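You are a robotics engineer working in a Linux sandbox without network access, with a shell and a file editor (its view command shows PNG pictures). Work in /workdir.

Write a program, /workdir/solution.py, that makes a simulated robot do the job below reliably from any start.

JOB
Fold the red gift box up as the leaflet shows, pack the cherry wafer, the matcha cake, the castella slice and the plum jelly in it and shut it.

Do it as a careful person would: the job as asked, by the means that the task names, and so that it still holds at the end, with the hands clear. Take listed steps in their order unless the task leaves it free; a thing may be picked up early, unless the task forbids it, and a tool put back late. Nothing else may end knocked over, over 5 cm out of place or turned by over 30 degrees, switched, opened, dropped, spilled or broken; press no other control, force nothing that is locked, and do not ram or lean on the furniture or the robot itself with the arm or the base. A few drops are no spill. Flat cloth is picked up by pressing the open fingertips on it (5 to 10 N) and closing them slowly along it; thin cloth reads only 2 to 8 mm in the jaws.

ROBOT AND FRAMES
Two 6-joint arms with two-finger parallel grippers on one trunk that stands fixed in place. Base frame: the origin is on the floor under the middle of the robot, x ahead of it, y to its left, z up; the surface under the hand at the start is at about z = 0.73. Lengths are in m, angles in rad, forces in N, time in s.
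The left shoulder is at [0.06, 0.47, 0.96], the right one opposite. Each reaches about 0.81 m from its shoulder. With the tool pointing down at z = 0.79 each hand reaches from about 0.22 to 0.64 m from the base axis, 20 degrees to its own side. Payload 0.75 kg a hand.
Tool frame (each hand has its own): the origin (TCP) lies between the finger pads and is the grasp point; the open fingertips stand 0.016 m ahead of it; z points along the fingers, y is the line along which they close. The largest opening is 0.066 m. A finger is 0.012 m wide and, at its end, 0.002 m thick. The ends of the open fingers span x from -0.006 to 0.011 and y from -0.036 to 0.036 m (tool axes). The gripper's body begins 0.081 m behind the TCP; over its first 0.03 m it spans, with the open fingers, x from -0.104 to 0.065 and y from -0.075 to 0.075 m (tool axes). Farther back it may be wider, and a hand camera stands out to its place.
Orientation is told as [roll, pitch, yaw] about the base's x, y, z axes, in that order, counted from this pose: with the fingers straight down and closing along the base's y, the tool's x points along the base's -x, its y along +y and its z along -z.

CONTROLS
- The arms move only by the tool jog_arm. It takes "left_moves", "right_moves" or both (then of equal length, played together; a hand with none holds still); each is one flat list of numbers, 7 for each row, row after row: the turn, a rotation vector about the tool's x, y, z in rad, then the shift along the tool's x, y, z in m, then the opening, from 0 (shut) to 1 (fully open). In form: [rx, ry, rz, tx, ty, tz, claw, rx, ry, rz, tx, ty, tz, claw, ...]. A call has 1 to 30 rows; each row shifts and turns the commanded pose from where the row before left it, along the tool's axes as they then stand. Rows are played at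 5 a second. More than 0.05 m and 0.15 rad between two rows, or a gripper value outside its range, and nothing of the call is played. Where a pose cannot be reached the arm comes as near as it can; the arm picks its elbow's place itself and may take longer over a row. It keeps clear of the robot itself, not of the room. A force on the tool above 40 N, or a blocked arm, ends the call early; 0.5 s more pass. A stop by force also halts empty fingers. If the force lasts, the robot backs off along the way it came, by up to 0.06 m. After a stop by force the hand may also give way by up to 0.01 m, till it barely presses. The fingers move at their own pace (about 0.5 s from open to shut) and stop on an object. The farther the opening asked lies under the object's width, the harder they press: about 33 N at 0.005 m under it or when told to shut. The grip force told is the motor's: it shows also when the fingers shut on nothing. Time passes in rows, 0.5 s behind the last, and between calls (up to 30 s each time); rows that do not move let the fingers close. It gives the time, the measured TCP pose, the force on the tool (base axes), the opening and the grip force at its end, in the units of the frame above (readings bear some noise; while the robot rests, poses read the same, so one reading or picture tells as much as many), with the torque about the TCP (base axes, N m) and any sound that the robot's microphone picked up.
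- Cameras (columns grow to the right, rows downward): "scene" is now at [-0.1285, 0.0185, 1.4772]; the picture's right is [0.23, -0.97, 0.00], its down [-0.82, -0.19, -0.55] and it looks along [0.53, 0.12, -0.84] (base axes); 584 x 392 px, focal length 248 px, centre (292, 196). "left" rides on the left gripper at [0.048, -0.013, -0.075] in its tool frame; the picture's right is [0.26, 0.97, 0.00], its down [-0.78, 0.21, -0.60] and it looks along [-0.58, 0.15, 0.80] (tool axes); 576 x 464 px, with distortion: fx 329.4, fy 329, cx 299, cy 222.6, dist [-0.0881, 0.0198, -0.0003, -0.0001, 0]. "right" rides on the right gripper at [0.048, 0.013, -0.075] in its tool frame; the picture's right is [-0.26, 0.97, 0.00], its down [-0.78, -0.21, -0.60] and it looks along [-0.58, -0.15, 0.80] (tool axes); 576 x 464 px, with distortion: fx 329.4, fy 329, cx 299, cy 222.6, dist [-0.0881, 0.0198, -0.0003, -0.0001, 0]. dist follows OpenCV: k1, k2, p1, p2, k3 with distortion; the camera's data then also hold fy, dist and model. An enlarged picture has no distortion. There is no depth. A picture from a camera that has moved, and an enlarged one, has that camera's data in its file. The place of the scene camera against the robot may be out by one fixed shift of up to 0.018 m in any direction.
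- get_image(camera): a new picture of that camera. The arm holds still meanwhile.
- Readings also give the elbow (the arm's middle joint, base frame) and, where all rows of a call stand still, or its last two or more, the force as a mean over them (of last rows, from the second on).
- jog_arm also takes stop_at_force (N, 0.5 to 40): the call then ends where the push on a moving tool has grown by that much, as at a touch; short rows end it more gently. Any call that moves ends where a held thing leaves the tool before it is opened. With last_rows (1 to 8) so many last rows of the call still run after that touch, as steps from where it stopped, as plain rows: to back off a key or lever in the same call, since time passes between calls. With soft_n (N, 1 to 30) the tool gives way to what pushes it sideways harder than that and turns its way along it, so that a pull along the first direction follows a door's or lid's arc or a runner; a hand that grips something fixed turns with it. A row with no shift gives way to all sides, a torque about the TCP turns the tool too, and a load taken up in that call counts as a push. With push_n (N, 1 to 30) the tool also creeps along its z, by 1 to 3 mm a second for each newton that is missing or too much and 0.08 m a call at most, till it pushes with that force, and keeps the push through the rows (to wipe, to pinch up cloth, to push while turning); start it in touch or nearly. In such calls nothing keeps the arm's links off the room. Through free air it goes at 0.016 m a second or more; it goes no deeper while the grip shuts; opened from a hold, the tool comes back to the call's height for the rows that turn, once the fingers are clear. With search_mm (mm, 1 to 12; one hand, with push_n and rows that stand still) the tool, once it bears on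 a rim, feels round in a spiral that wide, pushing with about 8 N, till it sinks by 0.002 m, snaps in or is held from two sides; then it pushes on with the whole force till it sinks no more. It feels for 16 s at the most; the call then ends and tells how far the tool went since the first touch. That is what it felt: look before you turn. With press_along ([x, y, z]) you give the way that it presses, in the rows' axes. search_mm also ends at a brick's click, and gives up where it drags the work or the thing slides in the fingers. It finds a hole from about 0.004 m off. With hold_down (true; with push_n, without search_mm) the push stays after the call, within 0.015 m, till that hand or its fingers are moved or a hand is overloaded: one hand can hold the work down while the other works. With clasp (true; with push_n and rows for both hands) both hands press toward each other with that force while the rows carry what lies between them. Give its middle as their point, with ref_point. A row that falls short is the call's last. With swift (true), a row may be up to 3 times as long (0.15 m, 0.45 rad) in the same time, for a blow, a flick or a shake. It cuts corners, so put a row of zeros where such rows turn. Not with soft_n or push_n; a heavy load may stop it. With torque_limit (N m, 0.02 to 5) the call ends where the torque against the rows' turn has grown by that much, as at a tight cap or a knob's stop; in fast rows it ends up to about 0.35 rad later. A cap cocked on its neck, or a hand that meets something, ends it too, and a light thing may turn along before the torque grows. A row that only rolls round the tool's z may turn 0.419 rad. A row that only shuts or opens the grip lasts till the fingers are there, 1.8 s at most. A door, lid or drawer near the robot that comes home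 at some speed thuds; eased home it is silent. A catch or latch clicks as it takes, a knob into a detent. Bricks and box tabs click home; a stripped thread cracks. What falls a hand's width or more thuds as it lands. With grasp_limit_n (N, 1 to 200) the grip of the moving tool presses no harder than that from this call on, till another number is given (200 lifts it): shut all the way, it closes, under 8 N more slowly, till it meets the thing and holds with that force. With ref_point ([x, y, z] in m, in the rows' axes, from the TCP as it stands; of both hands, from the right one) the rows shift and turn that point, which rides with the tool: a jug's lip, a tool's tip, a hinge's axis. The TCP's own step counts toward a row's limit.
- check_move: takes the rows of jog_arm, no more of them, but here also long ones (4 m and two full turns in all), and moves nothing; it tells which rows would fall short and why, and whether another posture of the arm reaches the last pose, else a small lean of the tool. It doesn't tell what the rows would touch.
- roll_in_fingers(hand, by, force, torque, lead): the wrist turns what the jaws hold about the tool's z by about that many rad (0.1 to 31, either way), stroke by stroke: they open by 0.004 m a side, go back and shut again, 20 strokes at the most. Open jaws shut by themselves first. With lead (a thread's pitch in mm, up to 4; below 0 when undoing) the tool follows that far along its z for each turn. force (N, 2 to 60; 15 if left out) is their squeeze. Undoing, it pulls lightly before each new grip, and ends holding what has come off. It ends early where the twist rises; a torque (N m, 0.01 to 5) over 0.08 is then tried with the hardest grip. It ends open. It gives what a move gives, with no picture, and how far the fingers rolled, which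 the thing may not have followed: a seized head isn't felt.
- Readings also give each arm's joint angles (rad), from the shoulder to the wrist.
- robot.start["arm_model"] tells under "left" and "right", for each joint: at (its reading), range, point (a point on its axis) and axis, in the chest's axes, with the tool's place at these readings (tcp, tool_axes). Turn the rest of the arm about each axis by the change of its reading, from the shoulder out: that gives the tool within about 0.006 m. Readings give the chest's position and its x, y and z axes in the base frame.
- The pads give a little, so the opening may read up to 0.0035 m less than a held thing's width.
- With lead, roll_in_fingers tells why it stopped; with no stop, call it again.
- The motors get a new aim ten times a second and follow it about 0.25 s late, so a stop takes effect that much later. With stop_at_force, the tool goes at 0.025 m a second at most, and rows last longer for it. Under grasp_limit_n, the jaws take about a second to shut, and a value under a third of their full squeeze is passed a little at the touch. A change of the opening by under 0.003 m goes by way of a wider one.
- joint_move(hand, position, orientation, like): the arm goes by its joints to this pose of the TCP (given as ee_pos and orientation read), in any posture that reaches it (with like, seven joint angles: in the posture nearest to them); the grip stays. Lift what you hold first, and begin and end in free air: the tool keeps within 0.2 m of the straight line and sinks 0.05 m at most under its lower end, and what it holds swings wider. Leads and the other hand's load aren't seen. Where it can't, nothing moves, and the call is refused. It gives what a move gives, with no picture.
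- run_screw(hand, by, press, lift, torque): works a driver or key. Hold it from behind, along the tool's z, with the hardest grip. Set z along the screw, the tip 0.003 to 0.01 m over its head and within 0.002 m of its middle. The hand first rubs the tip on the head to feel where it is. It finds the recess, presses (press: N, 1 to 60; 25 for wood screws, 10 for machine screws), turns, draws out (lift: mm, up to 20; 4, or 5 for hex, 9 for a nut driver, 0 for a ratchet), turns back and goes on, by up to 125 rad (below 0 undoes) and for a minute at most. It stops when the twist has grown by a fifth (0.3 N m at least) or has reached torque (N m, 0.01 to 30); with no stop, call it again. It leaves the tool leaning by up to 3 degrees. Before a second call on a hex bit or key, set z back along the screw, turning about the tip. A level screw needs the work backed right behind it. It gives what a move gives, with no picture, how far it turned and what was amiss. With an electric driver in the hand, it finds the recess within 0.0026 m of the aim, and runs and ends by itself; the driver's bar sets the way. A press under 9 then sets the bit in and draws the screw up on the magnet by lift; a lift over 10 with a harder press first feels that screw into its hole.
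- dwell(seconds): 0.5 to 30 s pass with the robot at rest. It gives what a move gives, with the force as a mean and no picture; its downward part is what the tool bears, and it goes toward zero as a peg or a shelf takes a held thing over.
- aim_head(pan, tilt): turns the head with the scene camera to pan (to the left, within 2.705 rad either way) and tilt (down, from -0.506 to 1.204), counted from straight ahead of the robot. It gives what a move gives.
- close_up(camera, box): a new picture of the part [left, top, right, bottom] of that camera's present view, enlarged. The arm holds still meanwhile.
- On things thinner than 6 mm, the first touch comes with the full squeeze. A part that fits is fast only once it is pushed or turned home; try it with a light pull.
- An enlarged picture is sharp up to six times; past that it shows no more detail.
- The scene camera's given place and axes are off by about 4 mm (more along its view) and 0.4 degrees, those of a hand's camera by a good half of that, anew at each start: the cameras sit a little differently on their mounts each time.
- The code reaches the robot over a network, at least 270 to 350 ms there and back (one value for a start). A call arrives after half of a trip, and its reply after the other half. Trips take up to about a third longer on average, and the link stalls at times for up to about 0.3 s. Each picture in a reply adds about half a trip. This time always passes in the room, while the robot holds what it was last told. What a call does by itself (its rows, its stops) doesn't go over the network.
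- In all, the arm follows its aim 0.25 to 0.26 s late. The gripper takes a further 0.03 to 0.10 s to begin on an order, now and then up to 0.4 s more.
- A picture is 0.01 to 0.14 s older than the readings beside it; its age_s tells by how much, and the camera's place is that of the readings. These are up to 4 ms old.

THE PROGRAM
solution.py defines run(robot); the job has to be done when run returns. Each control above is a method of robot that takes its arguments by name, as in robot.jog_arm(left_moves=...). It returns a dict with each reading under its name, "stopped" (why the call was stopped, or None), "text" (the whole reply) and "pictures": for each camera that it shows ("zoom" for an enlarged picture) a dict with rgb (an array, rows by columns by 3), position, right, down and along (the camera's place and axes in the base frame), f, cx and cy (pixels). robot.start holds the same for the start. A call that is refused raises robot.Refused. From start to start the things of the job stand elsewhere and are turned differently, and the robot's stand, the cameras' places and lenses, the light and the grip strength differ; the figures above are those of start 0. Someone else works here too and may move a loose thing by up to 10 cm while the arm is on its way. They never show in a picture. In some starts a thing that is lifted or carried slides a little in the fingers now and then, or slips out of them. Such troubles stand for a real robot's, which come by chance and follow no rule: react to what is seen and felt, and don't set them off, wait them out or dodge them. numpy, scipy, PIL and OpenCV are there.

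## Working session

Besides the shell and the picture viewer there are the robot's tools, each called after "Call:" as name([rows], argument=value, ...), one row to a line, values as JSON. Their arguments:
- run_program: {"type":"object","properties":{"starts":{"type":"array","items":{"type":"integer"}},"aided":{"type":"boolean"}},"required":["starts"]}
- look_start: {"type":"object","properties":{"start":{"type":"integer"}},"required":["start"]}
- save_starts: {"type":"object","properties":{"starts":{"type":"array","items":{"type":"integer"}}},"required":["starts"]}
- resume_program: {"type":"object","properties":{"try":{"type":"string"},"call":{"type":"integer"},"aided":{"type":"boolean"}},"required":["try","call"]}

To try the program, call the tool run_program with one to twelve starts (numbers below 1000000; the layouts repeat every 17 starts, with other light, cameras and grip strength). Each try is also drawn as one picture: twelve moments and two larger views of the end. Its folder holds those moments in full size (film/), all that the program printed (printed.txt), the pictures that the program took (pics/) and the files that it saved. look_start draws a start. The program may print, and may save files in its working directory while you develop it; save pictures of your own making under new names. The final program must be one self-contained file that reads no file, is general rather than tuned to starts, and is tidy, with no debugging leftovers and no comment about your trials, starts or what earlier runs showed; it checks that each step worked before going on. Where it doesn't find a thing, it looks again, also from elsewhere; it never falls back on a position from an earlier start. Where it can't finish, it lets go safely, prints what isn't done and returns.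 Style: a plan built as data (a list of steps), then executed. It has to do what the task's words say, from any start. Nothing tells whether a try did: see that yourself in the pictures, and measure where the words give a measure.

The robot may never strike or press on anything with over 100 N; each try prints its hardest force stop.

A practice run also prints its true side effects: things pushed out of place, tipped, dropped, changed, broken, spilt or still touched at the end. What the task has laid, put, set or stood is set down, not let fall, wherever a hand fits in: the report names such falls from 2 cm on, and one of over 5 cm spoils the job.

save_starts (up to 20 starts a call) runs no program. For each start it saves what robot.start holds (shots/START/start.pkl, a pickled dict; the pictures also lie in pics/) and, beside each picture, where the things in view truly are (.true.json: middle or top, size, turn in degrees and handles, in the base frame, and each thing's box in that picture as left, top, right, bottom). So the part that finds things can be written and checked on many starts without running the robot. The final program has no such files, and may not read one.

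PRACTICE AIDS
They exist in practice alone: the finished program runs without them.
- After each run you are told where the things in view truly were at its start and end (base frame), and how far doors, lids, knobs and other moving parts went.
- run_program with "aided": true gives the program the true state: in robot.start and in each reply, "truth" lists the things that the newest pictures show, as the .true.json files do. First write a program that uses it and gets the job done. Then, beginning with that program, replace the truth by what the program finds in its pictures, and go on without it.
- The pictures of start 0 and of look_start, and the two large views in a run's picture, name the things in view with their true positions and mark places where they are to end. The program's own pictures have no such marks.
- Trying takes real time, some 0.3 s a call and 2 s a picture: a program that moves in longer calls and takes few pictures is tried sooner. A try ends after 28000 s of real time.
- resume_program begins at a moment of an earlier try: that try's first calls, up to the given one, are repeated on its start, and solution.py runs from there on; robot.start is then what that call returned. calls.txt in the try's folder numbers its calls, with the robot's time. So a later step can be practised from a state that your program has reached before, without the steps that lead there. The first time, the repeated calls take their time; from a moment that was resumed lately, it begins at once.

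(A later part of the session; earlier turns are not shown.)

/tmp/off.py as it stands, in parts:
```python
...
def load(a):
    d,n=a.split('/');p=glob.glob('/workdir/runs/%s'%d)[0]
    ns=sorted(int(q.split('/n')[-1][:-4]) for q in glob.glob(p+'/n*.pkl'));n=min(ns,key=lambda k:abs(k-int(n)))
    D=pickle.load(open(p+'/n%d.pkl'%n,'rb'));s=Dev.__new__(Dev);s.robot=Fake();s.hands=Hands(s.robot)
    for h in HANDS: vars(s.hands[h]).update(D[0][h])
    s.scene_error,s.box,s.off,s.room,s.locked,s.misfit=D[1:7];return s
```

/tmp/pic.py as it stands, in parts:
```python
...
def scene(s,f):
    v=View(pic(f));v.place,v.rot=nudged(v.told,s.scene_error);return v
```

```bash
cd /workdir; cat src/b_arm.py src/e_robot.py; cat lg.sh sm.sh
```

```text
from a_geometry import *  # DEV
# -------------------------------------------------------------------- arms

JOINTS = [0, 1, 3, 4, 5, 6]                             # the model's third joint is fixed
STIFFNESS = vec(43, 265, 227, 10, 37, 10)               # N m / rad of the joint servos
FRICTION = vec(5.0, 1.7, 3.5, 3.0, 1.7, 3.0) * 1e-3     # rad of lag without load
LOAD_FRICTION = 1.9e-3                                  # further rad of lag for each N m
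SAG = 3.25e-3                                           # rad for each N m of weight
TIP = vec(0.003, 0, 0.016)                              # middle of the fingers' ends, tool axes
WRIST = vec(0, 0, 0.2)                                  # from the wrist to the TCP, tool axes
REACH = 0.58                                            # of the wrist from the shoulder, with the elbow still bent
JAW = 0.066                                             # widest opening
ROW = 0.2                                               # seconds


class Way:
    """A waypoint: where the tool's point `at` is to be, the tool's axes, its opening and the force to bear there."""

    def __init__(self, p, rot, gap=0.0, force=(0, 0, 0), speed=0.15, at=TIP):
        self.p, self.rot, self.gap, self.at = np.array(p, float), rot, gap, at
        self.force, self.speed = np.array(force, float), speed

    def but(self, shift=0.0, **changes):
        fields = dict(p=self.p + shift, rot=self.rot, gap=self.gap, force=self.force, speed=self.speed, at=self.at)
        return Way(**{**fields, **changes})

    def backed(self):
        """The waypoint a little up and back from this one, by which the hand comes and goes."""
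        return self.but(0.035 * unit(UP - self.rot[:, 2]), force=np.zeros(3), speed=0.15)

    def turned(self, pivot, spin):
        return self.but(p=pivot + turn(spin) @ (self.p - pivot), rot=turn(spin) @ self.rot)

    def towards(self, other, s):
        return Way(self.p + s * (other.p - self.p),
                   turn(s * turn_of(other.rot @ self.rot.T)) @ self.rot,
                   self.gap + s * (other.gap - self.gap),
                   self.force + s * (other.force - self.force), other.speed,
                   self.at + s * (other.at - self.at))

    def rows_to(self, other):
        here = self.p + self.rot @ (other.at - self.at)
        need = max(np.linalg.norm(other.p - here) / (other.speed * ROW),
                   np.linalg.norm(turn_of(other.rot @ self.rot.T)) / 0.11,
                   np.linalg.norm(other.force - self.force) / 3.0,
                   abs(other.gap - self.gap) / 0.02)
        return max(1, int(np.ceil(need - 1e-6)))


def in_rows(last, paths):
    """The waypoints of each row that leads the hands, in step, from their last waypoints along their paths."""
    fine = {name: [] for name in paths}
    for k in range(max(map(len, paths.values()))):
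        goal = {name: path[min(k, len(path) - 1)] for name, path in paths.items()}
        n = max(last[name].rows_to(goal[name]) for name in paths)
        for name in paths:
            fine[name] += [last[name].towards(goal[name], (i + 1) / n) for i in range(n)]
        last = goal
    return fine


def poses(path):
    """TCP places and tool axes along a path, closely enough spaced to follow the wrist."""
    ways = list(path[:1])
    for a, b in zip(path, path[1:]):
        n = int(np.linalg.norm(turn_of(b.rot @ a.rot.T)) / 0.25) + 1
        ways += [a.towards(b, (k + 1) / n) for k in range(n)]
    return np.array([w.p - w.rot @ w.at for w in ways]), np.array([w.rot for w in ways])


class Arm:
    """One arm: its chain, its calibration, and commands that make up for friction and sag."""

    def __init__(self, start, name):
        model, chest = start["arm_model"][name], np.array(start["chest position"])
        self.name, self.side = name, SIDE[name]
        self.zero = np.array(model["at"])[JOINTS]
        self.limits = np.array(model["range"])[JOINTS]
        self.points = np.array(model["point"])[JOINTS] + chest
        self.hinges = np.array([unit(a) for a in np.array(model["axis"])[JOINTS]])
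        self.tcp = np.array(model["tcp"]) + chest
        self.tool = Rotation.from_matrix(np.array(model["tool_axes"]).T).as_matrix()
        self.shoulder = self.points[1]
        self.straight = self.chain(np.zeros(6))
        self.error = np.zeros(17)       # joint zeros, base shift, camera shift, camera turn, base tilt
        self.read(start)
        self.mount = None               # the hand camera's told pose in tool axes
        self.settle(*self.chain(self.q)[:2], self.width)

    def chain(self, q):
        """TCP, tool axes, Jacobian and joint places at these joint angles."""
        rot, shift, places, hinges = np.eye(3), np.zeros(3), [], []
        for hinge, point, angle in zip(self.hinges, self.points, q - self.zero):
            places.append(rot @ point + shift)
            hinges.append(rot @ hinge)
            step = turn(hinge * angle)
            shift = shift + rot @ (point - step @ point)
            rot = rot @ step
        tcp, places, hinges = rot @ self.tcp + shift, np.array(places), np.array(hinges)
        return tcp, rot @ self.tool, np.vstack([np.cross(hinges, tcp - places).T, hinges.T]), places

    def invert(self, tcp, rot, q):
        """Joint angles near q for a pose, and by how much they miss it."""
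        weight = vec(1, 1, 1, 0.2, 0.2, 0.2)
        for _ in range(60):
            p, r, jac, _ = self.chain(q)
            miss = weight * np.r_[tcp - p, turn_of(rot @ r.T)]
            if np.abs(miss).max() < 2e-5:
                break
            jac = jac * weight[:, None]
            step = jac.T @ np.linalg.solve(jac @ jac.T + 1e-5 * np.eye(6), miss)
            q = np.clip(q + step * min(1.0, 0.3 / np.abs(step).max()), *self.limits.T)
        return q, np.linalg.norm(miss)

    def postures(self, tcp, rot):
        """Joint angles along paths of tool poses (the last axis before the vectors runs along a path).

        Gives them for the wrist bent either way, with how ill each path suits the arm (over 1 is doubtful)."""
        _, tool, jac, at = self.straight
        upper, fore, hinges = at[2] - at[1], at[4] - at[2], jac[3:].T
        ahead = np.cross(hinges[1], UP)
        wrist = tcp - rot @ WRIST - self.shoulder - self.error[6:9]
        a, b, far = np.linalg.norm(upper), np.linalg.norm(fore), np.linalg.norm(wrist, axis=-1)
        span, rise = np.clip(far, 0.05, a + b - 1e-4), np.arcsin(wrist[..., 2] / far)
        pitch = np.arctan2(upper[2], upper @ ahead) - rise - np.arccos((a * a + span ** 2 - b * b) / (2 * a * span))
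        droop = np.arctan2(fore[2], fore @ ahead) - rise + np.arccos((b * b + span ** 2 - a * a) / (2 * b * span))
        swing = np.arctan2(np.cross(ahead, wrist) @ hinges[0], wrist @ ahead)
        basis = np.stack([hinges[3], hinges[4], np.cross(hinges[3], hinges[4])], 1)
        m = basis.T @ turns(hinges[1], -droop) @ turns(hinges[0], -swing) @ rot @ tool.T @ basis
        q = np.stack([swing, pitch, droop - pitch, np.arctan2(m[..., 1, 0], -m[..., 2, 0]),
                      np.arccos(np.clip(m[..., 0, 0], -1, 1)),
                      np.arctan2(m[..., 0, 1], m[..., 0, 2]) * np.sign(hinges[3] @ hinges[5])], -1)
        crossed = np.abs(wrap(np.diff(q[..., 3], prepend=q[..., :1, 3]))) > np.pi / 2     # the wrist passes straight
        flipped = (np.cumsum(crossed, -1) % 2 == 1)[..., None]
        other = q * (1, 1, 1, 1, -1, 1) + (0, 0, 0, np.pi, 0, np.pi)
        q = np.unwrap(np.stack([np.where(flipped, other, q), np.where(flipped, q, other)]), axis=-2)
        middle = (q.max(-2, keepdims=True) + q.min(-2, keepdims=True)) / 2
        q = q + wrap(middle) - middle - self.error[:6]
        room = np.minimum(q - self.limits[:, 0], self.limits[:, 1] - q).min(-1)
        strain = (excess(far, REACH - 0.03, REACH) + excess(np.abs(q[..., 4]), 0.6, 0.25) + excess(room, 0.35, 0.12)
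                  + excess(room, 0.12, 0.05) + 0.2 * excess(np.abs(q[..., 3]), 1.2, 2.4))
        return q, strain.max(-1)

    def posture(self, path):
        """The best joint angles to begin a path with."""
        q, strain = self.postures(*poses(path))
        starts = q[strain.argsort(), 0]
        for start in starts[:2 * (strain.min() > 1)]:
            try:
                self.track(in_rows({self.name: path[0]}, {self.name: path})[self.name], start)
                return start
            except Trouble:
                continue
        return starts[0]

    def elbow(self, q):
        _, _, jac, at = self.straight
        return self.shoulder + turns(jac[3:, 0], q[..., 0]) @ turns(jac[3:, 1], q[..., 1]) @ (at[2] - at[1])

    def weight_torque(self, q):
        tcp, rot, jac, at = self.chain(q)
        masses = vec(0, 0.8, 0.35, 0.4, 0.12, 0.45)
        centres = np.array([at[0], (at[1] + at[2]) / 2, 0.4 * at[2] + 0.6 * at[3], (at[3] + at[4]) / 2,
                            (at[4] + at[5]) / 2, tcp - rot @ vec(0.005, 0, 0.1)])
        return np.array([jac[3:, j] @ np.cross(masses[j:] @ (centres[j:] - at[j]), -9.81 * UP)
                         for j in range(6)])

    def read(self, reply):
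        rot = Rotation.from_euler("xyz", reply[self.name + "_orientation"]).as_matrix() @ DOWNWARD
        self.q = self.invert(np.array(reply[self.name + "_ee_pos"]), rot,
                             np.array(reply[self.name + "_joint angles"])[JOINTS])[0]
        self.width = reply[self.name + "_width"]
        self.felt = np.array(reply[self.name + "_ft_force"])

    def read_camera(self, place, rot):
        """Joint angles from the camera pose told with a picture, which is newer than the last reading."""
        if self.mount is None:
            tcp, tool = self.chain(self.q)[:2]
            self.mount = (tool.T @ (place - tcp), tool.T @ rot)
        tool = rot @ self.mount[1].T
        self.q = self.invert(place - tool @ self.mount[0], tool, self.q)[0]

    def settle(self, tcp, rot, gap):
        """Take this commanded pose as the one that the next rows start from."""
        self.command, self.aim, self.sense = (tcp, rot), self.q, np.zeros(6)
        self.way, self.adrift, self.doubtful = Way(*self.tip(), gap), False, False

    def true_tool(self, q, error=None):
        error = self.error if error is None else error
        tcp, rot = self.chain(q + error[:6])[:2]
        tilt = turn((*error[15:], 0))
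        return self.shoulder + tilt @ (tcp - self.shoulder) + error[6:9], tilt @ rot

    def tip(self, at=TIP):
        """Where a point of the tool truly is, and the tool's true axes."""
        tcp, rot = self.true_tool(self.q)
        return tcp + rot @ at, rot

    def borne(self):
        """The force that the tool bears, judged by how far it lags behind its waypoint."""
        _, rot, jac, _ = self.chain(self.q)
        lever = jac[:3] + np.cross(jac[3:].T, rot @ self.way.at).T
        return self.way.force + np.linalg.solve(lever / STIFFNESS @ lever.T, self.way.p - self.tip(self.way.at)[0])

    def joints_for(self, way, near, rounds=25):
        """Joint angles near `near` for a waypoint, and by how much the fingertips miss it.

        With the wrist nearly straight or the arm stretched, the tool's axes give way before its tip does."""
        weight = vec(1, 1, 1, 0.02, 0.02, 0.02)
        damping = vec(0.002, 0.002, 0.002, 0.004, 0.001, 0.001)
        low, high = self.limits[:, 0] + 0.04, self.limits[:, 1] - 0.04
        low[2] = 0.55
        q, tilt = np.array(near, float), turn((*self.error[15:], 0))
        aim, aim_rot = self.shoulder + tilt.T @ (way.p - self.error[6:9] - self.shoulder), tilt.T @ way.rot
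        for _ in range(rounds + 2):
            tcp, rot, jac, _ = self.chain(q + self.error[:6])
            miss = np.r_[aim - tcp - rot @ way.at, turn_of(aim_rot @ rot.T)]
            jac[:3] += np.cross(jac[3:].T, rot @ way.at).T
            jac = jac * weight[:, None]
            for _ in range(2):
                step = np.linalg.solve(jac.T @ jac + np.diag(damping ** 2), jac.T @ (weight * miss))
                jac = jac * ~((q <= low) & (step < 0) | (q >= high) & (step > 0))
            q = np.clip(q + step * min(1.0, 0.3 / (np.abs(step).max() + 1e-9)), low, high)
            if np.abs(step).max() < 2e-4:
                break
        return q, np.linalg.norm(miss[:3]), np.linalg.norm(miss[3:])

    def track(self, ways, q):
        """Joint angles along closely spaced waypoints, from q on."""
        steps = []
        for way in ways:
            q, miss, askew = self.joints_for(way, q, 3)
            if miss > 4 * MM or askew > 0.3:
                raise Trouble("the %s hand cannot reach %s" % (self.name, np.round(way.p, 3)))
            steps.append((way, q))
        return steps

    def sweep(self, path):
        """Waypoints and joint angles that take the fingertips straight to a path's start, the wrist turning evenly."""
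        goal = path[0]
        end, miss, _ = self.joints_for(goal, self.posture(path))
        if miss > 4 * MM:
            raise Trouble("the %s hand cannot reach %s" % (self.name, np.round(goal.p, 3)))
        here, change = self.way.but(p=self.way.p + self.way.rot @ (goal.at - self.way.at), at=goal.at), end - self.aim
        count = int(max(np.linalg.norm(goal.p - here.p) / 0.038, np.linalg.norm(change[3:]) / 0.115,
                        np.linalg.norm(turn_of(goal.rot @ here.rot.T)) / 0.1)) + 2
        steps = []
        for s in np.linspace(0, 1, count + 1)[1:]:
            way, q = here.towards(goal, s), self.aim + s * change
            for _ in range(6):
                tcp, rot = self.true_tool(q)
                jac = self.chain(q)[2][:3, :3]
                q[:3] += np.linalg.solve(jac.T @ jac + 1e-3 * np.eye(3), jac.T @ (way.p - tcp - rot @ way.at))
                q[2] = max(q[2], 0.55)
            steps.append((way.but(rot=rot), q))
        return steps + [(goal, end)]

    def lead(self, q, sense):
        """By how much the joints' aims must lead them against gravity, and against friction in the sense they go."""
        weight = self.weight_torque(q)
        return sense * (FRICTION + LOAD_FRICTION * np.abs(weight)) - SAG * weight

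    def stopped(self, q):
        """A stop makes the arm's pose its command: the pose at q, or if that is unknown, one that it sank from."""
        if q is None:
            q = self.q + self.lead(self.q, np.sign(self.weight_torque(self.q))) * 0.6
        self.command, self.doubtful = self.chain(q)[:2], True

    def row(self, way, q):
        """The jog row that brings the arm to these joint angles while it bears the waypoint's force."""
        self.sense = np.clip(self.sense + (q - self.aim) / 1e-3, -1, 1)
        self.aim, self.way = q, way
        _, rot, jac, _ = self.chain(q)
        push = jac.T @ np.r_[way.force, np.cross(rot @ way.at, way.force)]
        tcp, rot = self.chain(np.clip(q + self.lead(q, self.sense) + push / STIFFNESS, *self.limits.T))[:2]
        last_tcp, last_rot = self.command
        spin, shift = turn_of(last_rot.T @ rot), last_rot.T @ (tcp - last_tcp)
        spin *= min(1.0, 0.148 / (np.linalg.norm(spin) + 1e-9))
        shift *= min(1.0, 0.049 / (np.linalg.norm(shift) + 1e-9))
        self.command = (last_tcp + last_rot @ shift, last_rot @ turn(spin))
        return [float(a) for a in (*spin, *shift, np.clip(way.gap / JAW, 0, 1))]


class Hands:
    """Both arms, moved along waypoints."""

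    def __init__(self, robot):
        self.robot = robot
        self.arms = {name: Arm(robot.start, name) for name in HANDS}
        self.heard = ""

    def __getitem__(self, name):
        return self.arms[name]

    def listen(self, reply):
        self.heard += " ".join(line for line in reply["text"].splitlines() if line.startswith("heard"))
        return reply

    def take(self, reply):
        for arm in self.arms.values():
            arm.read(reply)
        self.reply = reply  # DEV
        return self.listen(reply)

    def move(self, paths, **options):
        """Follow a list of waypoints with each hand named; equally long lists run in step."""
        paths = {name: [path] if isinstance(path, Way) else list(path) for name, path in paths.items()}
        fine = in_rows({name: self[name].way for name in paths}, paths)
        return self.play({name: self[name].track(ways, self[name].aim) for name, ways in fine.items()}, **options)

    def play(self, steps, carrying=False, **options):
        """Send equally long lists of waypoints and joint angles to the robot.

        Card that slides off the fingers ends a call too; unless something is being carried, the move goes on."""
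        done, count = 0, len(next(iter(steps.values())))
        while done < count:
            idle = {name: arm.q for name, arm in self.arms.items() if name not in steps}
            rows = {name + "_moves": [a for step in steps[name][done:done + 30] for a in self[name].row(*step)]
                    for name in steps}
            reply, options = self.take(self.robot.jog_arm(**rows, **options)), {}
            fault = reply["stopped"] or next((key for key in reply if "out of reach" in key), None)
            if not fault:
                done += 30
                continue
            print('FAULT', reply[fault] if fault in reply else fault)  # DEV
            for name in HANDS if reply["stopped"] else steps:
                self[name].stopped(idle.get(name))
            row = re.search(r"row (\d+)", fault)
            if carrying or not row or "left the tool" not in fault:
                for name in steps:
                    arm = self[name]
                    arm.way = Way(*arm.tip(), 0.0 if carrying else arm.width)
                    arm.aim, arm.adrift = arm.q, not reply["stopped"]
                raise Trouble("a move ended early (%s)" % fault)
            done = min(done + int(row.group(1)), count) - 1
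            steps = {name: steps[name][done:] + steps[name][-1:] if name in steps
                     else [(arm.way, arm.aim)] * (count - done + 1) for name, arm in self.arms.items()}
            done, count = 0, count - done + 1

    def swing(self, name, path):
        """Go through free air to the start of a path, in the posture that suits the path.

        Rows don't lead the wrist surely through its straight pose, so that stretch goes by the joints."""
        arm = self[name]
        steps = arm.sweep(path)
        straight = np.flatnonzero([abs(q[4]) < 0.3 for _, q in steps])
        if len(straight) and (steps[-1][1][4] * arm.aim[4] < 0 or abs(steps[-1][1][3] - arm.aim[3]) > 0.7):
            beyond = min(straight[-1] + 1, len(steps) - 1)
            self.play({name: steps[:straight[0]]})
            print('  crossing', name, np.round(arm.q, 2), np.round(steps[beyond][1], 2))  # DEV
            self.jump(name, *steps[beyond])
            print('  crossed', np.round(arm.q, 2))  # DEV
            steps = steps[beyond:]
        self.play({name: steps})
        if np.abs(arm.q - arm.aim).max() > 1.0:
            arm.adrift = True
            raise Trouble("the %s arm took another posture" % name)

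    def jump(self, name, way, q=None):
        """Go by the joints to a waypoint in free air; the robot's command is known afterwards."""
        arm = self[name]
        if q is None:
            q = arm.joints_for(way, arm.posture([way]))[0]
        tcp, rot = arm.chain(q)[:2]
        self.take(self.robot.joint_move(
            hand=name, position=tcp.tolist(), like=np.insert(q, 2, 0.0).tolist(),
            orientation=Rotation.from_matrix(rot @ DOWNWARD).as_euler("xyz").tolist()))
        arm.settle(tcp, rot, arm.way.gap)
from d_calibrate import *  # DEV
# ------------------------------------------------------ looking and moving

GAZES = ((0.0, 0.93), (0.0, 0.8), (0.3, 0.93), (-0.3, 0.93))       # pan and tilt of the head


class Bench:
    """The robot at its table: calibrated hands and cameras."""

    def __init__(self, robot):
        self.robot = robot
        self.hands = Hands(robot)
        self.scene_error = np.zeros(6)
        self.scene = None
        for name in HANDS:
            self.hands[name].read_camera(*View(robot.start["pictures"][name]).told)

    def picture(self, camera):
        reply = self.hands.listen(self.robot.get_image(camera=camera))
        view = View(reply["pictures"][camera])
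        if camera == "scene":
            view.place, view.rot = nudged(view.told, self.scene_error)
            self.scene = view
        else:
            arm = self.hands[camera]
            arm.read_camera(*view.told)
            view.place, view.rot = hand_camera(arm, arm.q, view.told)
            view.hidden = finger_mask(view, arm)
        return view

    def close_up(self, points, margin=8):
        """An enlarged scene picture that shows these points."""
        pixels = self.scene.project(points)
        low, high = pixels.min(0) - margin, pixels.max(0) + margin
        size = self.scene.size * np.clip(((high - low) / self.scene.size).max(), 1 / 6, 1)
        corner = np.clip((low + high - size) / 2, 0, self.scene.size - size)
        reply = self.robot.close_up(camera="scene", box=[int(a) for a in (*corner, *(corner + size))])
        view = View(self.hands.listen(reply)["pictures"]["zoom"])
        view.place, view.rot = nudged(view.told, self.scene_error)
        return view

    def rest_way(self, name):
        arm = self.hands[name]
        p = vec(0.30, 0.43 * arm.side, 0.96)
        return Way(p, DOWNWARD, JAW, speed=0.24)

    def park(self, names=HANDS):
        paths = {}
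        for name in names:
            way = self.hands[name].way
            lifted = way.but(p=vec(*way.p[:2], max(way.p[2], 0.88)), force=np.zeros(3), speed=0.2)
            paths[name] = [lifted, self.rest_way(name)]
        self.hands.move(paths)

    def find_blank(self):
        """The flat blank's place, with the enlarged picture that showed it and the camera's pose against it."""
        for pan, tilt in GAZES:
            self.robot.aim_head(pan=pan, tilt=tilt)
            place = rough_blank(self.picture("scene"))
            if place is None:
                continue
            view = self.close_up(laid(place, BLANK))
            place = fit_blank(view, lambda x: ((view.place, view.rot), x), place, vec(0.05, 0.05, 0.2),
                              (20, 12, 8, 5))[0]
            shot = measure_pose(view, (view.place, view.rot), place, False)
            if shot:
                return shot
        raise Trouble("the flat box is not to be seen")

    def look_round(self, name, place):
        """Pictures of the blank from one hand in many postures; its errors are fitted as they come."""
        arm, shots = self.hands[name], []
        middle = laid(place, vec(0, 0.06))
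        for out, sideways, roll, dx, dy in LOOKS:
            aim = middle + vec(dx, arm.side * dy, 0)
            rot = leaning(arm, aim, out, sideways, roll)
            p = aim - rot @ vec(-0.055, 0, 0.12)
            way = Way(vec(p[0], p[1], max(p[2], 0.84)), rot, JAW, speed=0.2)
            while np.linalg.norm(way.p - 0.21 * rot[:, 2] - arm.shoulder) > 0.56:
                way = way.but(0.02 * unit((arm.shoulder - way.p) * (1, 1, 0)))
            self.hands.move({name: [way, way]})
            view = self.picture(name)
            shot = measure_pose(view, (view.place, view.rot), place, True)
            if shot:
                shots.append(dict(shot, q=arm.q))
                arm.error = solve(lambda e: self.arm_residual(arm, shots, e, place), arm.error, 1e-5, 2)[0]
        return shots

    @staticmethod
    def arm_residual(arm, shots, error, place):
        return np.concatenate([pose_residual(s, hand_camera(arm, s["q"], s["view"].told, error), place)
                               for s in shots] + [error / ERROR_SPREAD])

    def calibrate(self):
        """Fit the errors of both arms and all cameras, using the flat blank as the target; gives its place."""
        self.scene_error = np.zeros(6)
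        for name in HANDS:
            self.hands[name].error = np.zeros(17)
            self.hands.jump(name, self.rest_way(name))
        scene, shots = self.find_blank(), {}
        place, view = scene["place"], scene["view"]
        for name in HANDS:
            shots[name] = self.look_round(name, place)
            self.park([name])
        if np.abs((self.find_blank()["place"] - place) * (1, 1, 0.2)).max() > 1.5 * MM:
            raise Trouble("the box was moved while the hands looked at it")
        if min(map(len, shots.values())) < 4:
            raise Trouble("a hand's camera saw too little of the box")
        arms = [self.hands[name] for name in HANDS]
        fingers = [finger_residual(arm, shots[arm.name]) for arm in arms]

        def residual(x):
            parts = [pose_residual(scene, nudged(view.told, x[3:9]), x[:3]), x[3:9] / np.repeat((0.012, 0.006), 3)]
            for arm, finger, error in zip(arms, fingers, x[9:].reshape(2, -1)):
                gaps = finger(error)
                parts += [self.arm_residual(arm, shots[arm.name], error, x[:3]), gaps / (1 + gaps ** 2) ** 0.25]
            return np.concatenate(parts)

        x = solve(residual, np.r_[place, self.scene_error, arms[0].error, arms[1].error], 1e-5, 5)[0]
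        print('calib', np.round(x[:3], 4), 'scene', np.round(x[3:9] * 1e3, 1), 'chi', np.sum(residual(x) ** 2), len(residual(x)), 'shots', [len(a) for a in shots.values()])  # DEV
        self.scene_error = x[3:9]
        for arm, error in zip(arms, x[9:].reshape(2, -1)):
            arm.error = error
            arm.way = Way(*arm.tip(), arm.way.gap)
        return x[:3]
#!/bin/bash
# lg.sh RUNDIRGLOB [from] [to] [width]: compact log
d=$(ls -d /workdir/runs/$1* | tail -1); sed 's/np\.int64//g;s/np\.float64//g;s/box \[[^]]*\] -*[0-9]* tilt 0;*//;s/front wall/fw/g;s/wall top/wt/g;s/inner wall \([0-9-]\)/iw \1/g;s/front ear \([0-9-]\)/fe \1/g;s/back ear \([0-9-]\)/be \1/g;s/lid wing/wing/g;s/  */ /g' $d/log.txt | sed -n "${2:-1},${3:-\$}p" | cut -c1-${4:-150}
#!/bin/bash
# summary of runs: sm.sh first_run_number [last]
for d in /workdir/runs/*; do n=$(basename $d); k=$((10#${n%%_*})); if [ $k -ge $1 ] && [ $k -le ${2:-999} ]; then
echo "--- $n: $(grep -c '^==' $d/log.txt) steps, last: $(grep '^==' $d/log.txt | tail -1 | cut -c1-50)"; grep -nE '^(Could|GAVE|END|FAULT|Trace|Stopped|The box|[A-Za-z]*Error)' $d/log.txt | cut -c1-${3:-150}; fi; done
```

```bash
cd /workdir; sed -n 26,55p src/l_run.py; cat /tmp/pic.py; ./lg.sh 083_start64 195 275 170
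```

```text
def lifting(words, action, test):
    """A step that moves the back wall and the lid; its test is given their angles."""
    creases = ("back wall", "lid")
    return Step(words, action, (), creases, lambda job: test(*map(job.box.angles.get, creases)))


PLAN = [
    folding("loosen the near side", Packer.heave, "near side", 13),
    folding("stand the near side up", Packer.fold_near_side, "near side", 45),
    folding("stand the far side up", Packer.fold_far_side, "far side", 45),
    creasing("near side"),
    creasing("near side", "far side"),
    *(folding("fold the %s in" % ear, Packer.fold_ear, ear, least, ear)
      for ear, least in (("near front ear", 72), ("far front ear", 72), ("near back ear", 83), ("far back ear", 83))),
    folding("stand the front wall up", Packer.raise_front, "front wall", 40),
    Step("roll the inner wall over", Packer.roll_front, (), ("front wall",), Packer.rolled),
    Step("press the tabs home", Packer.press_tabs, (), (), None),
    *(step for wing in ("near wing", "far wing") for step in (
        folding("stand the %s up" % wing, Packer.fold_lid_panel, wing, 45, wing),
        folding("crease the " + wing, Packer.crease_wing, wing, 92, wing))),
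    folding("stand the flap up", Packer.fold_lid_panel, "flap", 40, "flap"),
    *map(packing, SWEETS),
    Step("leave all sweets in their places", Packer.check_sweets, (), (), None),
    lifting("raise the back wall", Packer.raise_lid, lambda wall, lid: wall >= 25 and 35 <= wall + lid <= 2 * wall),
    lifting("shut the lid", Packer.shut_lid, lambda wall, lid: wall >= 80 and wall + lid >= 178),
]


class Job(Packer):
    """Carries the plan out, looking after each step whether it has worked."""
import sys,re,json;sys.path.insert(0,'/workdir');sys.path.insert(0,'/tmp')
from exp import *
from PIL import Image
from off import load
def pic(f):
    d=json.load(open(f[:-4]+'.json'));d['rgb']=np.array(Image.open(f).convert('RGB'));return d
def scene(s,f):
    v=View(pic(f));v.place,v.rot=nudged(v.told,s.scene_error);return v
 sink 0.0 [ 2.7 -0.8 1.7] [-1.9 0.2 -0.2]
grip 1414 #542 l lag [-4.6 -1.4 -2.3] w37.4 castel [0.46, 0.467, 0.743] -49 tilt 0; wt 91.6; iw 87.6; Rwing 94.9 
FAULT stopped in row 11 (left hand): the held thing left the tool; the commanded pose is now the measured one
LOC [ 398. -102. -6.] mis 0.002 err [ 0.4 -0.2 -0.1] 
 packed? castella slice 0.01 [-49. 40. 0.]
Could not yet pack the castella slice: a move ended early (stopped in row 11 (left hand): the held thing left the tool; the commanded pose is now the measured one).
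== pack the castella slice 1435 #552 castel [0.443, 0.412, 0.743] -42 tilt 0; wt 91.6; iw 87.6; Rwing 94.9; Rside 89.7 
 staged 0.0 [('l', -1, 0)]
 sweet castella slice 0.9 0.97 [-4. -3. 0.]
 survey 0.97 [ 1. 1. -0.] [-0.19 0.01 0.98]
 sink 0.034 [-0. -0.5 -0. ] [ 0.1 -0. 0.9]
 sink 0.022 [-0. -0.5 -0.5] [ 0.7 -0.5 0.4]
 sink 0.01 [-0. -0.5 -0.7] [-0.1 -0.5 0.1]
 sink 0.0 [-0. -0.5 -0.8] [-0.1 -0.9 5. ]
 sink 0.0 [-0. -0.5 -3.3] [ 0.3 -1. 4.8]
LOC [ 398. -102. -6.] mis 0.002 err [ 0.4 -0.2 -0.1] 
 packed? castella slice 0.01 [-49. 40. 0.]
Could not yet pack the castella slice: the jaws could not take the castella slice.
== pack the castella slice 1488 #579 castel [0.447, 0.409, 0.743] -42 tilt 0; wt 91.6; iw 87.6; Rwing 94.9; Rside 89.7 
 staged 0.0 [('l', 1, -20)]
 sweet castella slice 0.9 0.98 [-4. -3. 0.]
 survey 0.97 [1. 0. 1.] [0. 0. 1.]
 sink 0.034 [ 0.1 0.4 -1.9] [-0.8 -0.6 -0.2]
 sink 0.022 [ 0.1 0.4 -1.8] [-1.1 -0.2 -1.1]
 sink 0.01 [ 0.1 0.4 -1.3] [-1.3 -0.3 -0.2]
 sink 0.0 [ 0.1 0.4 -1.2] [-1.1 -0.4 4.9]
 sink 0.0 [ 0.1 0.4 -3.7] [-0.7 -0.6 4.7]
LOC [ 398. -102. -6.] mis 0.002 err [ 0.4 -0.2 -0.1] 
 packed? castella slice 0.01 [-49. 40. 0.]
Could not yet pack the castella slice: the jaws could not take the castella slice.
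== pack the castella slice 1542 #605 castel [0.452, 0.407, 0.743] -42 tilt 0; wt 91.6; iw 87.6; Rwing 94.9; Rside 89.7 
 staged 0.0 [('l', -1, 20)]
 sweet castella slice 0.9 0.97 [-4. -3. 0.]
 survey 0.96 [-1. 2. 4.] [0.24 0.02 0.97]
 sink 0.034 [ 0.9 1.7 -1.5] [0.1 1.1 0.8]
 sink 0.022 [ 0.9 1.7 -1.9] [ 0.3 0.9 -0.5]
 sink 0.01 [ 0.9 1.7 -1.7] [0.5 1.1 0.2]
 sink 0.0 [ 0.9 1.7 -1.8] [1.2 0.8 4.7]
 sink 0.0 [ 0.9 1.7 -4.1] [1.5 0.7 4.6]
 sink 0.034 [ 0.3 1.1 -2.3] [-0. -0.1 -0.1]
 sink 0.022 [ 0.3 1.1 -2.2] [ 0.2 0.7 -0.4]
 sink 0.01 [ 0.3 1.1 -2.1] [0.6 0.8 1.3]
 sink 0.0 [ 0.3 1.1 -2.7] [ 1.5 0.9 10.5]
nudged 1596 #633 l lag [ 4.4 5.4 13.3] w12.6 castel [0.502, 0.401, 0.743] -42 tilt 0; wt 91.6; iw 87.6; Rside 89.7 
LOC [ 398. -102. -6.] mis 0.002 err [ 0.4 -0.2 -0.1] 
 packed? castella slice 0.01 [-49. 40. 0.]
Could not yet pack the castella slice: the jaws could not take the castella slice.
== pack the castella slice 1606 #639 castel [0.498, 0.408, 0.743] -42 tilt 0; wt 91.6; iw 87.6; Rwing 94.9; Rside 89.7 
 staged 0.3 [('l', -1, -20)]
 sweet castella slice 0.91 0.97 [-4. -3. 0.]
 survey 0.97 [0. 1. 0.] [-0.13 0.02 0.99]
 sink 0.034 [ 0.1 1.3 -2.1] [-0. 0.4 0.5]
 sink 0.022 [ 0.1 1.3 -2.3] [0.4 0.3 0.6]
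 sink 0.01 [ 0.1 1.3 -2.6] [ 0.5 0.3 -0.2]
 sink 0.0 [ 0.1 1.3 -2.6] [0. 0.4 4.8]
 sink 0.0 [ 0.1 1.3 -5. ] [2.3 0.2 4.6]
 sink 0.034 [-0.1 0.4 -2.5] [-0.5 -0.5 0.8]
 sink 0.022 [-0.1 0.4 -2.9] [-0.5 -0.8 -0.2]
 sink 0.01 [-0.1 0.4 -2.8] [-0.5 -0.7 1.2]
 sink 0.0 [-0.1 0.4 -3.4] [ 0.5 -0.7 10.5]
nudged 1660 #666 l lag [10.6 9. 14.8] w11.7 castel [0.488, 0.424, 0.744] -41 tilt 2; wt 91.6; iw 87.6; Rside 89.7 
LOC [ 398. -102. -6.] mis 0.003 err [ 0.4 -0.2 -0.1] 
 packed? castella slice 0.01 [-49. 40. 0.]
Could not yet pack the castella slice: the jaws could not take the castella slice.
== pack the castella slice 1670 #672 castel [0.474, 0.437, 0.743] -42 tilt 0; wt 91.6; iw 87.6; Rwing 94.9; Rside 89.7 
 staged 0.3 [('l', 1, 0)]
 sweet castella slice 0.91 0.96 [-4. -3. 0.]
 survey 0.95 [ 1. 1. -0.] [-0.04 0.04 -1. ]
 sink 0.034 [ 0.7 1.3 -3.6] [-0.4 -0.4 0.5]
 sink 0.022 [ 0.7 1.3 -3.8] [-0.9 -0.1 -0. ]
 sink 0.01 [ 0.7 1.3 -3.8] [-0.6 -0.1 -0.4]
 sink 0.0 [ 0.7 1.3 -3.6] [-2.9 0. -1.5]
grip 1716 #691 l lag [-2.4 0.5 1.4] w37.4 castel [0.472, 0.438, 0.743] -42 tilt 0; wt 91.6; iw 87.6; Rside 89.7 
leg 1720 #692 l lag [-2.2 1. 2. ] w37.4 castel [0.427, 0.132, 0.812] 5 tilt 0; wt 91.6; iw 87.6; Rside 89.7 
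 held 0.86 [-1. -0. 0.]
leg 1723 #694 l lag [-3.1 -0.1 1.5] w37.4 castel [0.427, 0.133, 0.744] 6 tilt 1; iw 87.6; wt 91.6; Rside 89.7 
LOC [ 398. -102. -6.] mis 0.003 err [ 0.4 -0.2 -0.1] 
 packed? castella slice 0.69 [3. 1. 0.]
== pack the plum jelly 1731 #699 castel [0.428, 0.133, 0.742] 6 tilt 0; wt 91.6; iw 87.6; Rwing 94.9; Rside 89.7 
 place 11.6 -> 0.1 [ 0.36 -0.06 5. ]
 slide ('far side', 0, 1, 15, 'left') 0.0
```

```bash
cd /workdir; for s in 77 75 79 66; do echo "== $s"; ./lg.sh 083_start$s 1 999 260 | grep -nE "pack the|staged|^grip|^leg|slide|^LOC" | awk -F: '$1>150' | sed -n '/pack the cherry/,$p' | grep -vE "^[0-9]+:LOC.*[0-9]\] *$" | sed -E 's/(wt|iw|fw|[LR]wing|[LR]side|[LR]fe|lid flap) -?[0-9.]+;? ?//g' | cut -c1-170 | head -34; done; python3 - <<E
import json,glob
T=json.load(open(glob.glob('/workdir/shots/13/pics/*scene.true.json')[0]))
for t in (T if isinstance(T,list) else T['things']):
    if 'tray' in t['name'] or 'castella' in t['name']: print(t)
E
grep -n "SWEETS = " -A6 src/c_vision.py src/*.py | head -12
```

```text
== 77
== 75
178:== pack the cherry wafer 1374 #502 
179: staged 0.0 [('l', 1, 0)]
185:grip 1397 #516 l lag [-2.3 0.1 -2.2] w51.5 cherry [0.346, 0.447, 0.743] -56 tilt 0; 
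186:leg 1401 #517 l lag [-1.9 0.2 -1.3] w51.5 cherry [0.367, 0.186, 0.808] -10 tilt 0; Lbe 91.9 
188:leg 1404 #519 l lag [-2. -1.6 0.1] w51.5 cherry [0.368, 0.189, 0.743] -10 tilt 1; Lbe 91.9 
191:== pack the matcha cake 1414 #524 cherry [0.369, 0.188, 0.742] -10 tilt 0; Rbe 91.6 
193: slide ('near side', -40, 1, -30, 'left') 0.0
194:LOC [379. -81. 10.] mis 0.000 err [ 0.4 -0.1 0. ] 
195: staged 0.0 [('r', 1, 20)]
201:grip 1461 #545 r lag [ 1.1 0.4 -1.5] w39.3 matcha [0.467, -0.293, 0.743] 177 tilt 0; Lbe 91.9 
202:leg 1466 #546 r lag [-2. 0.2 -0.5] w39.3 matcha [0.335, 0.054, 0.809] 170 tilt 0; Rbe 91.6; Lbe 91.9; 
204:leg 1468 #548 r lag [-0.2 0.7 0.1] w39.3 matcha [0.337, 0.054, 0.743] 170 tilt 0; Rbe 91.6; Lbe 91.9; 
207:== pack the castella slice 1479 #553 matcha [0.337, 0.055, 0.742] 170 tilt 0; 
208: staged 0.0 [('l', 1, 0)]
214:grip 1505 #567 l lag [-0.8 1.4 -1.9] w37.7 castel [0.431, 0.498, 0.743] -60 tilt 0; 
215:leg 1509 #568 l lag [-2.2 0.1 -0.7] w37.7 castel [0.415, 0.103, 0.809] -11 tilt 0; Rbe 91.6 
217:leg 1512 #570 l lag [-1.8 -1.2 0.1] w37.7 castel [0.415, 0.103, 0.743] -11 tilt 0; Rbe 91.6 
220:== pack the plum jelly 1522 #575 castel [0.415, 0.103, 0.742] -11 tilt 0; 
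221: staged 0.2 [('r', 1, 20)]
227:grip 1546 #587 r lag [ 1. -0.3 -1.3] w45.4 plum j [0.47, -0.393, 0.743] -173 tilt 0; 
228:leg 1553 #588 r lag [-1.7 0.5 -1.5] w45.4 plum j [0.403, 0.034, 0.808] 168 tilt 0; Rbe 91.6; 
230:leg 1556 #590 r lag [-1.9 -0.2 -0.2] w45.4 plum j [0.403, 0.035, 0.743] 168 tilt 0; Lbe 89.4; Rbe 91.6; 
242: slide ('near side', -40, 1, -15, 'left') 0.0
243:LOC [ 460. -121. -24.] mis 0.002 err [ 0. -0.8 0. ] 
245: slide ('far side', -40, 1, 15, 'left') 0.0
247: staged 0.6 [('l', 'far side', -30, 1, 15), ('r', 0, 1, 45)]
250:LOC [475. -42. -33.] mis 0.001 err [ 0.7 -2.8 -0.2] *bw 41-8 *lid 0+3
253: slide ('far side', -40, -1, -15, 'left') 0.1
256: staged 6.5 [('r', 1, 0), ('l', 1, -20)]
258:LOC [341. 52. 4.] mis 0.001 err [-1.2 0.2 0.1] *bw 29+1 *lid -1-0 flap 63-2
262: staged 13.3 [('r', 1, 0), ('l', 1, 0)]
264:LOC [342. 63. 4.] mis 0.001 err [-1. 0.1 0. ] *bw 29+0 *lid -1-0
268: staged 14.3 [('r', 1, 0), ('l', -1, 0)]
274:LOC [344. 73. 5.] mis 0.001 err [-0.3 0.4 -0.1] *bw 30-1 *lid -1+1
== 79
161:== pack the cherry wafer 1327 #476 
162: staged 0.0 [('l', 1, 0)]
168:grip 1359 #491 l lag [-4.3 0.9 -1.4] w51.3 cherry [0.448, 0.45, 0.743] -113 tilt 0; 
169:leg 1363 #492 l lag [-3.7 0.8 0.4] w51.3 cherry [0.341, 0.083, 0.81] -85 tilt 1; back wall 1.8 
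171:leg 1366 #494 l lag [-5. -1.9 0.2] w51.3 cherry [0.339, 0.085, 0.743] -85 tilt 1; back wall 1.8 
174:== pack the matcha cake 1376 #499 cherry [0.337, 0.085, 0.742] -85 tilt 0 
175: staged 0.0 [('r', 1, 20)]
181:grip 1397 #511 r lag [ 1.9 -0.1 0.6] w39.3 matcha [0.412, -0.463, 0.743] 18 tilt 0 
182:leg 1404 #512 r lag [-1.6 -0.1 0.2] w39.3 matcha [0.345, 0.018, 0.81] 6 tilt 0 
184:leg 1407 #514 r lag [-0.8 -1.4 -0.2] w39.3 matcha [0.346, 0.019, 0.743] 6 tilt 0 
187:== pack the castella slice 1416 #519 matcha [0.347, 0.02, 0.742] 6 tilt 0; 
188: staged 0.0 [('l', 1, 0)]
194:grip 1437 #533 l lag [-3. -0.2 -3. ] w37.2 castel [0.539, 0.405, 0.743] -118 tilt 0 
195:leg 1442 #534 l lag [-3.1 -2.2 -0.4] w37.2 castel [0.409, 0.09, 0.806] -174 tilt 0; back wall 1.7; 
197:leg 1444 #536 l lag [-1.5 -0.7 2.9] w37.4 castel [0.411, 0.085, 0.742] -175 tilt 0; back wall 1.7; 
200:== pack the plum jelly 1452 #541 castel [0.411, 0.085, 0.742] -175 tilt 0 
201: staged 0.3 [('r', 1, 20)]
207:grip 1475 #553 r lag [ 1.8 -0.8 -1.2] w45.3 plum j [0.375, -0.371, 0.743] 27 tilt 0; back wall 1.7 
208:leg 1479 #554 r lag [-1.6 -1.8 -0.3] w45.3 plum j [0.417, 0.019, 0.809] 9 tilt 0; back wall 1.7 
210:leg 1482 #556 r lag [-1.6 -2.5 -0.1] w45.3 plum j [0.417, 0.02, 0.743] 9 tilt 0; back wall 1.7 
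221: slide ('far side', -40, 1, 15, 'left') 0.0
223: staged 0.1 [('l', 'far side', -30, 1, 15), ('r', -30, 1, 30)]
226:LOC [413. -22. -33.] mis 0.001 err [-2.4 -2.7 -0.3] *bw 42-10 *lid 0+6 fbe 89-3
229: slide ('near side', -40, 1, 0, 'left') 0.0
230:LOC [401. -19. -11.] mis 0.003 err [ 0.6 -0.2 0. ] lid -0+5
232: staged 5.8 [('r', 1, 0), ('l', 1, -20)]
234:LOC [453. -61. -16.] mis 0.005 err [ 0.9 -21.4 0. ] *bw 66-43 *lid -20+16 flap 66-2 ns 89-9 fs 91+8 fbe 93-6
238: slide ('far side', -40, 1, 15, 'left') 0.0
239:LOC [338. -98. -1.] mis 0.003 err [-0.7 -0.2 0. ] bw 36-0 lid -20+1 ns 89-1 fs 92-0 fbe 93-1
241: staged 28.8 [('r', 1, 0), ('l', -1, 20)]
243:LOC [337. -85. -1.] mis 0.004 err [-1.2 -1.1 -0.1] *bw 41-4 *lid -19+1
247: staged 18.3 [('r', 1, 0), ('l', -1, 0)]
253:LOC [340. -76. -1.] mis 0.003 err [-0.4 -0.9 -0.1] *bw 41-3 *lid -19+1
257: staged 18.8 [('r', 1, 0), ('l', 1, 0)]
== 66
172:== pack the cherry wafer 1409 #509 
173: staged 0.0 [('l', 1, -20)]
179:grip 1432 #521 l lag [-1.6 1.2 -0.1] w51.1 cherry [0.466, 0.34, 0.743] -72 tilt 0; 
180:leg 1436 #522 l lag [-3.1 -0.5 -1.4] w51.1 cherry [0.339, -0.008, 0.808] -80 tilt 0; 
182:leg 1440 #524 l lag [-3.1 0.2 -0.2] w51.1 cherry [0.339, -0.008, 0.743] -80 tilt 0; 
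183:LOC [382. -34. 12.] mis 0.001 err [-1. 0.5 -0.2] +5
185:== pack the matcha cake 1450 #529 cherry [0.34, -0.008, 0.742] -80 tilt 0; 
186: staged 0.0 [('r', 1, 0)]
192:grip 1471 #541 r lag [-1.3 -0.3 -0.2] w39.7 matcha [0.51, -0.42, 0.743] -89 tilt 0; 
193:leg 1475 #542 r lag [-1.5 -3. 1.9] w39.3 matcha [0.354, -0.078, 0.809] -166 tilt 1; 
195:leg 1478 #544 r lag [-1.9 -3.5 1.6] w39.1 matcha [0.354, -0.077, 0.742] -167 tilt 0; 
196:LOC [382. -34. 12.] mis 0.002 err [-1. 0.5 -0.2] +5
198:== pack the castella slice 1488 #549 matcha [0.354, -0.077, 0.742] -167 tilt 0; 
199: staged 0.0 [('l', -1, 20)]
205:grip 1510 #563 l lag [-0.6 1.6 -0.6] w37.5 castel [0.565, 0.365, 0.744] -77 tilt 0; 
206:leg 1517 #564 l lag [ 0.3 0.1 -1.1] w37.5 castel [0.413, 0.003, 0.808] -168 tilt 1; 
208:leg 1520 #566 l lag [-0.1 2.1 -0.2] w37.5 castel [0.413, 0.005, 0.743] -169 tilt 1; 
209:LOC [382. -34. 12.] mis 0.002 err [-1. 0.5 -0.2] +5
211:== pack the plum jelly 1528 #571 castel [0.413, 0.004, 0.742] -168 tilt 0; 
212: staged 0.0 [('r', 1, 20)]
219:grip 1571 #590 r lag [-3.6 -0.4 -3.6] w45.1 plum j [0.609, -0.409, 0.744] -80 tilt 0; 
220:leg 1578 #591 r lag [-1.4 -3.5 0.8] w45.1 plum j [0.426, -0.07, 0.81] 12 tilt 21; 
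222:leg 1582 #593 r lag [-0.5 -0.2 4.9] w45.4 plum j [0.426, -0.067, 0.748] 12 tilt 15; 
223:LOC [382. -34. 12.] mis 0.002 err [-1. 0.5 -0.2] +5
230:LOC [382. -34. 12.] mis 0.002 err [-1. 0.5 -0.2] +5
234: slide ('near side', 40, -1, 15, 'left') 0.0
235:LOC [384. -75. -9.] mis 0.002 err [-1. -0.1 -0.1] +5
237: slide ('near side', 0, 1, -15, 'left') 0.0
239: staged 0.5 [('r', 'far side', -30, 1, 15), ('l', -30, 1, 30)]
242:LOC [386. -19. -33.] mis 0.024 err [ 0.1 1.4 -0.2] *bw 37-3 *lid 0+6
243:LOC [386. -18. -33.] mis 0.025 err [-0. 2.5 0.2] *bw 37+4 *lid 0-2 *flap 53+2 *ns 90-1 *nbe 92+4 *nw 96-4 *fs 91-1 *fbe 90+4 *+4
244:LOC [387. -18. -33.] mis 0.027 err [0.6 2.3 0.1] *bw 37+5 *lid 0-2 *flap 53+0 *ns 90-1 *nbe 92+5 *nw 96-5 *fs 91+0 *fbe 90+4 *+5
247: slide ('far side', 0, 1, 15, 'right') 0.0
248:LOC [344. -21. -6.] mis 0.003 err [-0.5 0.4 -0.3] lid -0+3
{'name': 'castella slice', 'centre': [0.46, 0.467, 0.743], 'size': [0.038, 0.062, 0.019], 'yaw': -49.0, 'tilt': 0, 'foot_top_z': [0.734, 0.753], 'box': [165, 180, 183, 198]}
{'name': 'brown sweets tray', 'centre': [0.396, -0.373, 0.737], 'size': [0.12, 0.22, 0.014], 'yaw': -113.0, 'tilt': 0, 'foot_top_z': [0.73, 0.744], 'box': [391, 190, 442, 254]}
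src/c_vision.py:208:SWEETS = {
src/c_vision.py-209-    "cherry wafer": Sweet(52, 52, (-60, 12), (0.0, 0.48), "left", -35),
src/c_vision.py-210-    "matcha cake": Sweet(40, 60, (72, 122), (0.27, 1.0), "right", -35),
src/c_vision.py-211-    "castella slice": Sweet(38, 62, (38, 70), (0.12, 1.0), "left", 36),
src/c_vision.py-212-    "plum jelly": Sweet(46, 46, (245, 302), (0.15, 1.0), "right", 36),
src/c_vision.py-213-}
src/c_vision.py-214-THICK = 19 * MM                         # of each sweet
--
src/c_vision.py:208:SWEETS = {
src/c_vision.py-209-    "cherry wafer": Sweet(52, 52, (-60, 12), (0.0, 0.48), "left", -35),
src/c_vision.py-210-    "matcha cake": Sweet(40, 60, (72, 122), (0.27, 1.0), "right", -35),
src/c_vision.py-211-    "castella slice": Sweet(38, 62, (38, 70), (0.12, 1.0), "left", 36),
```

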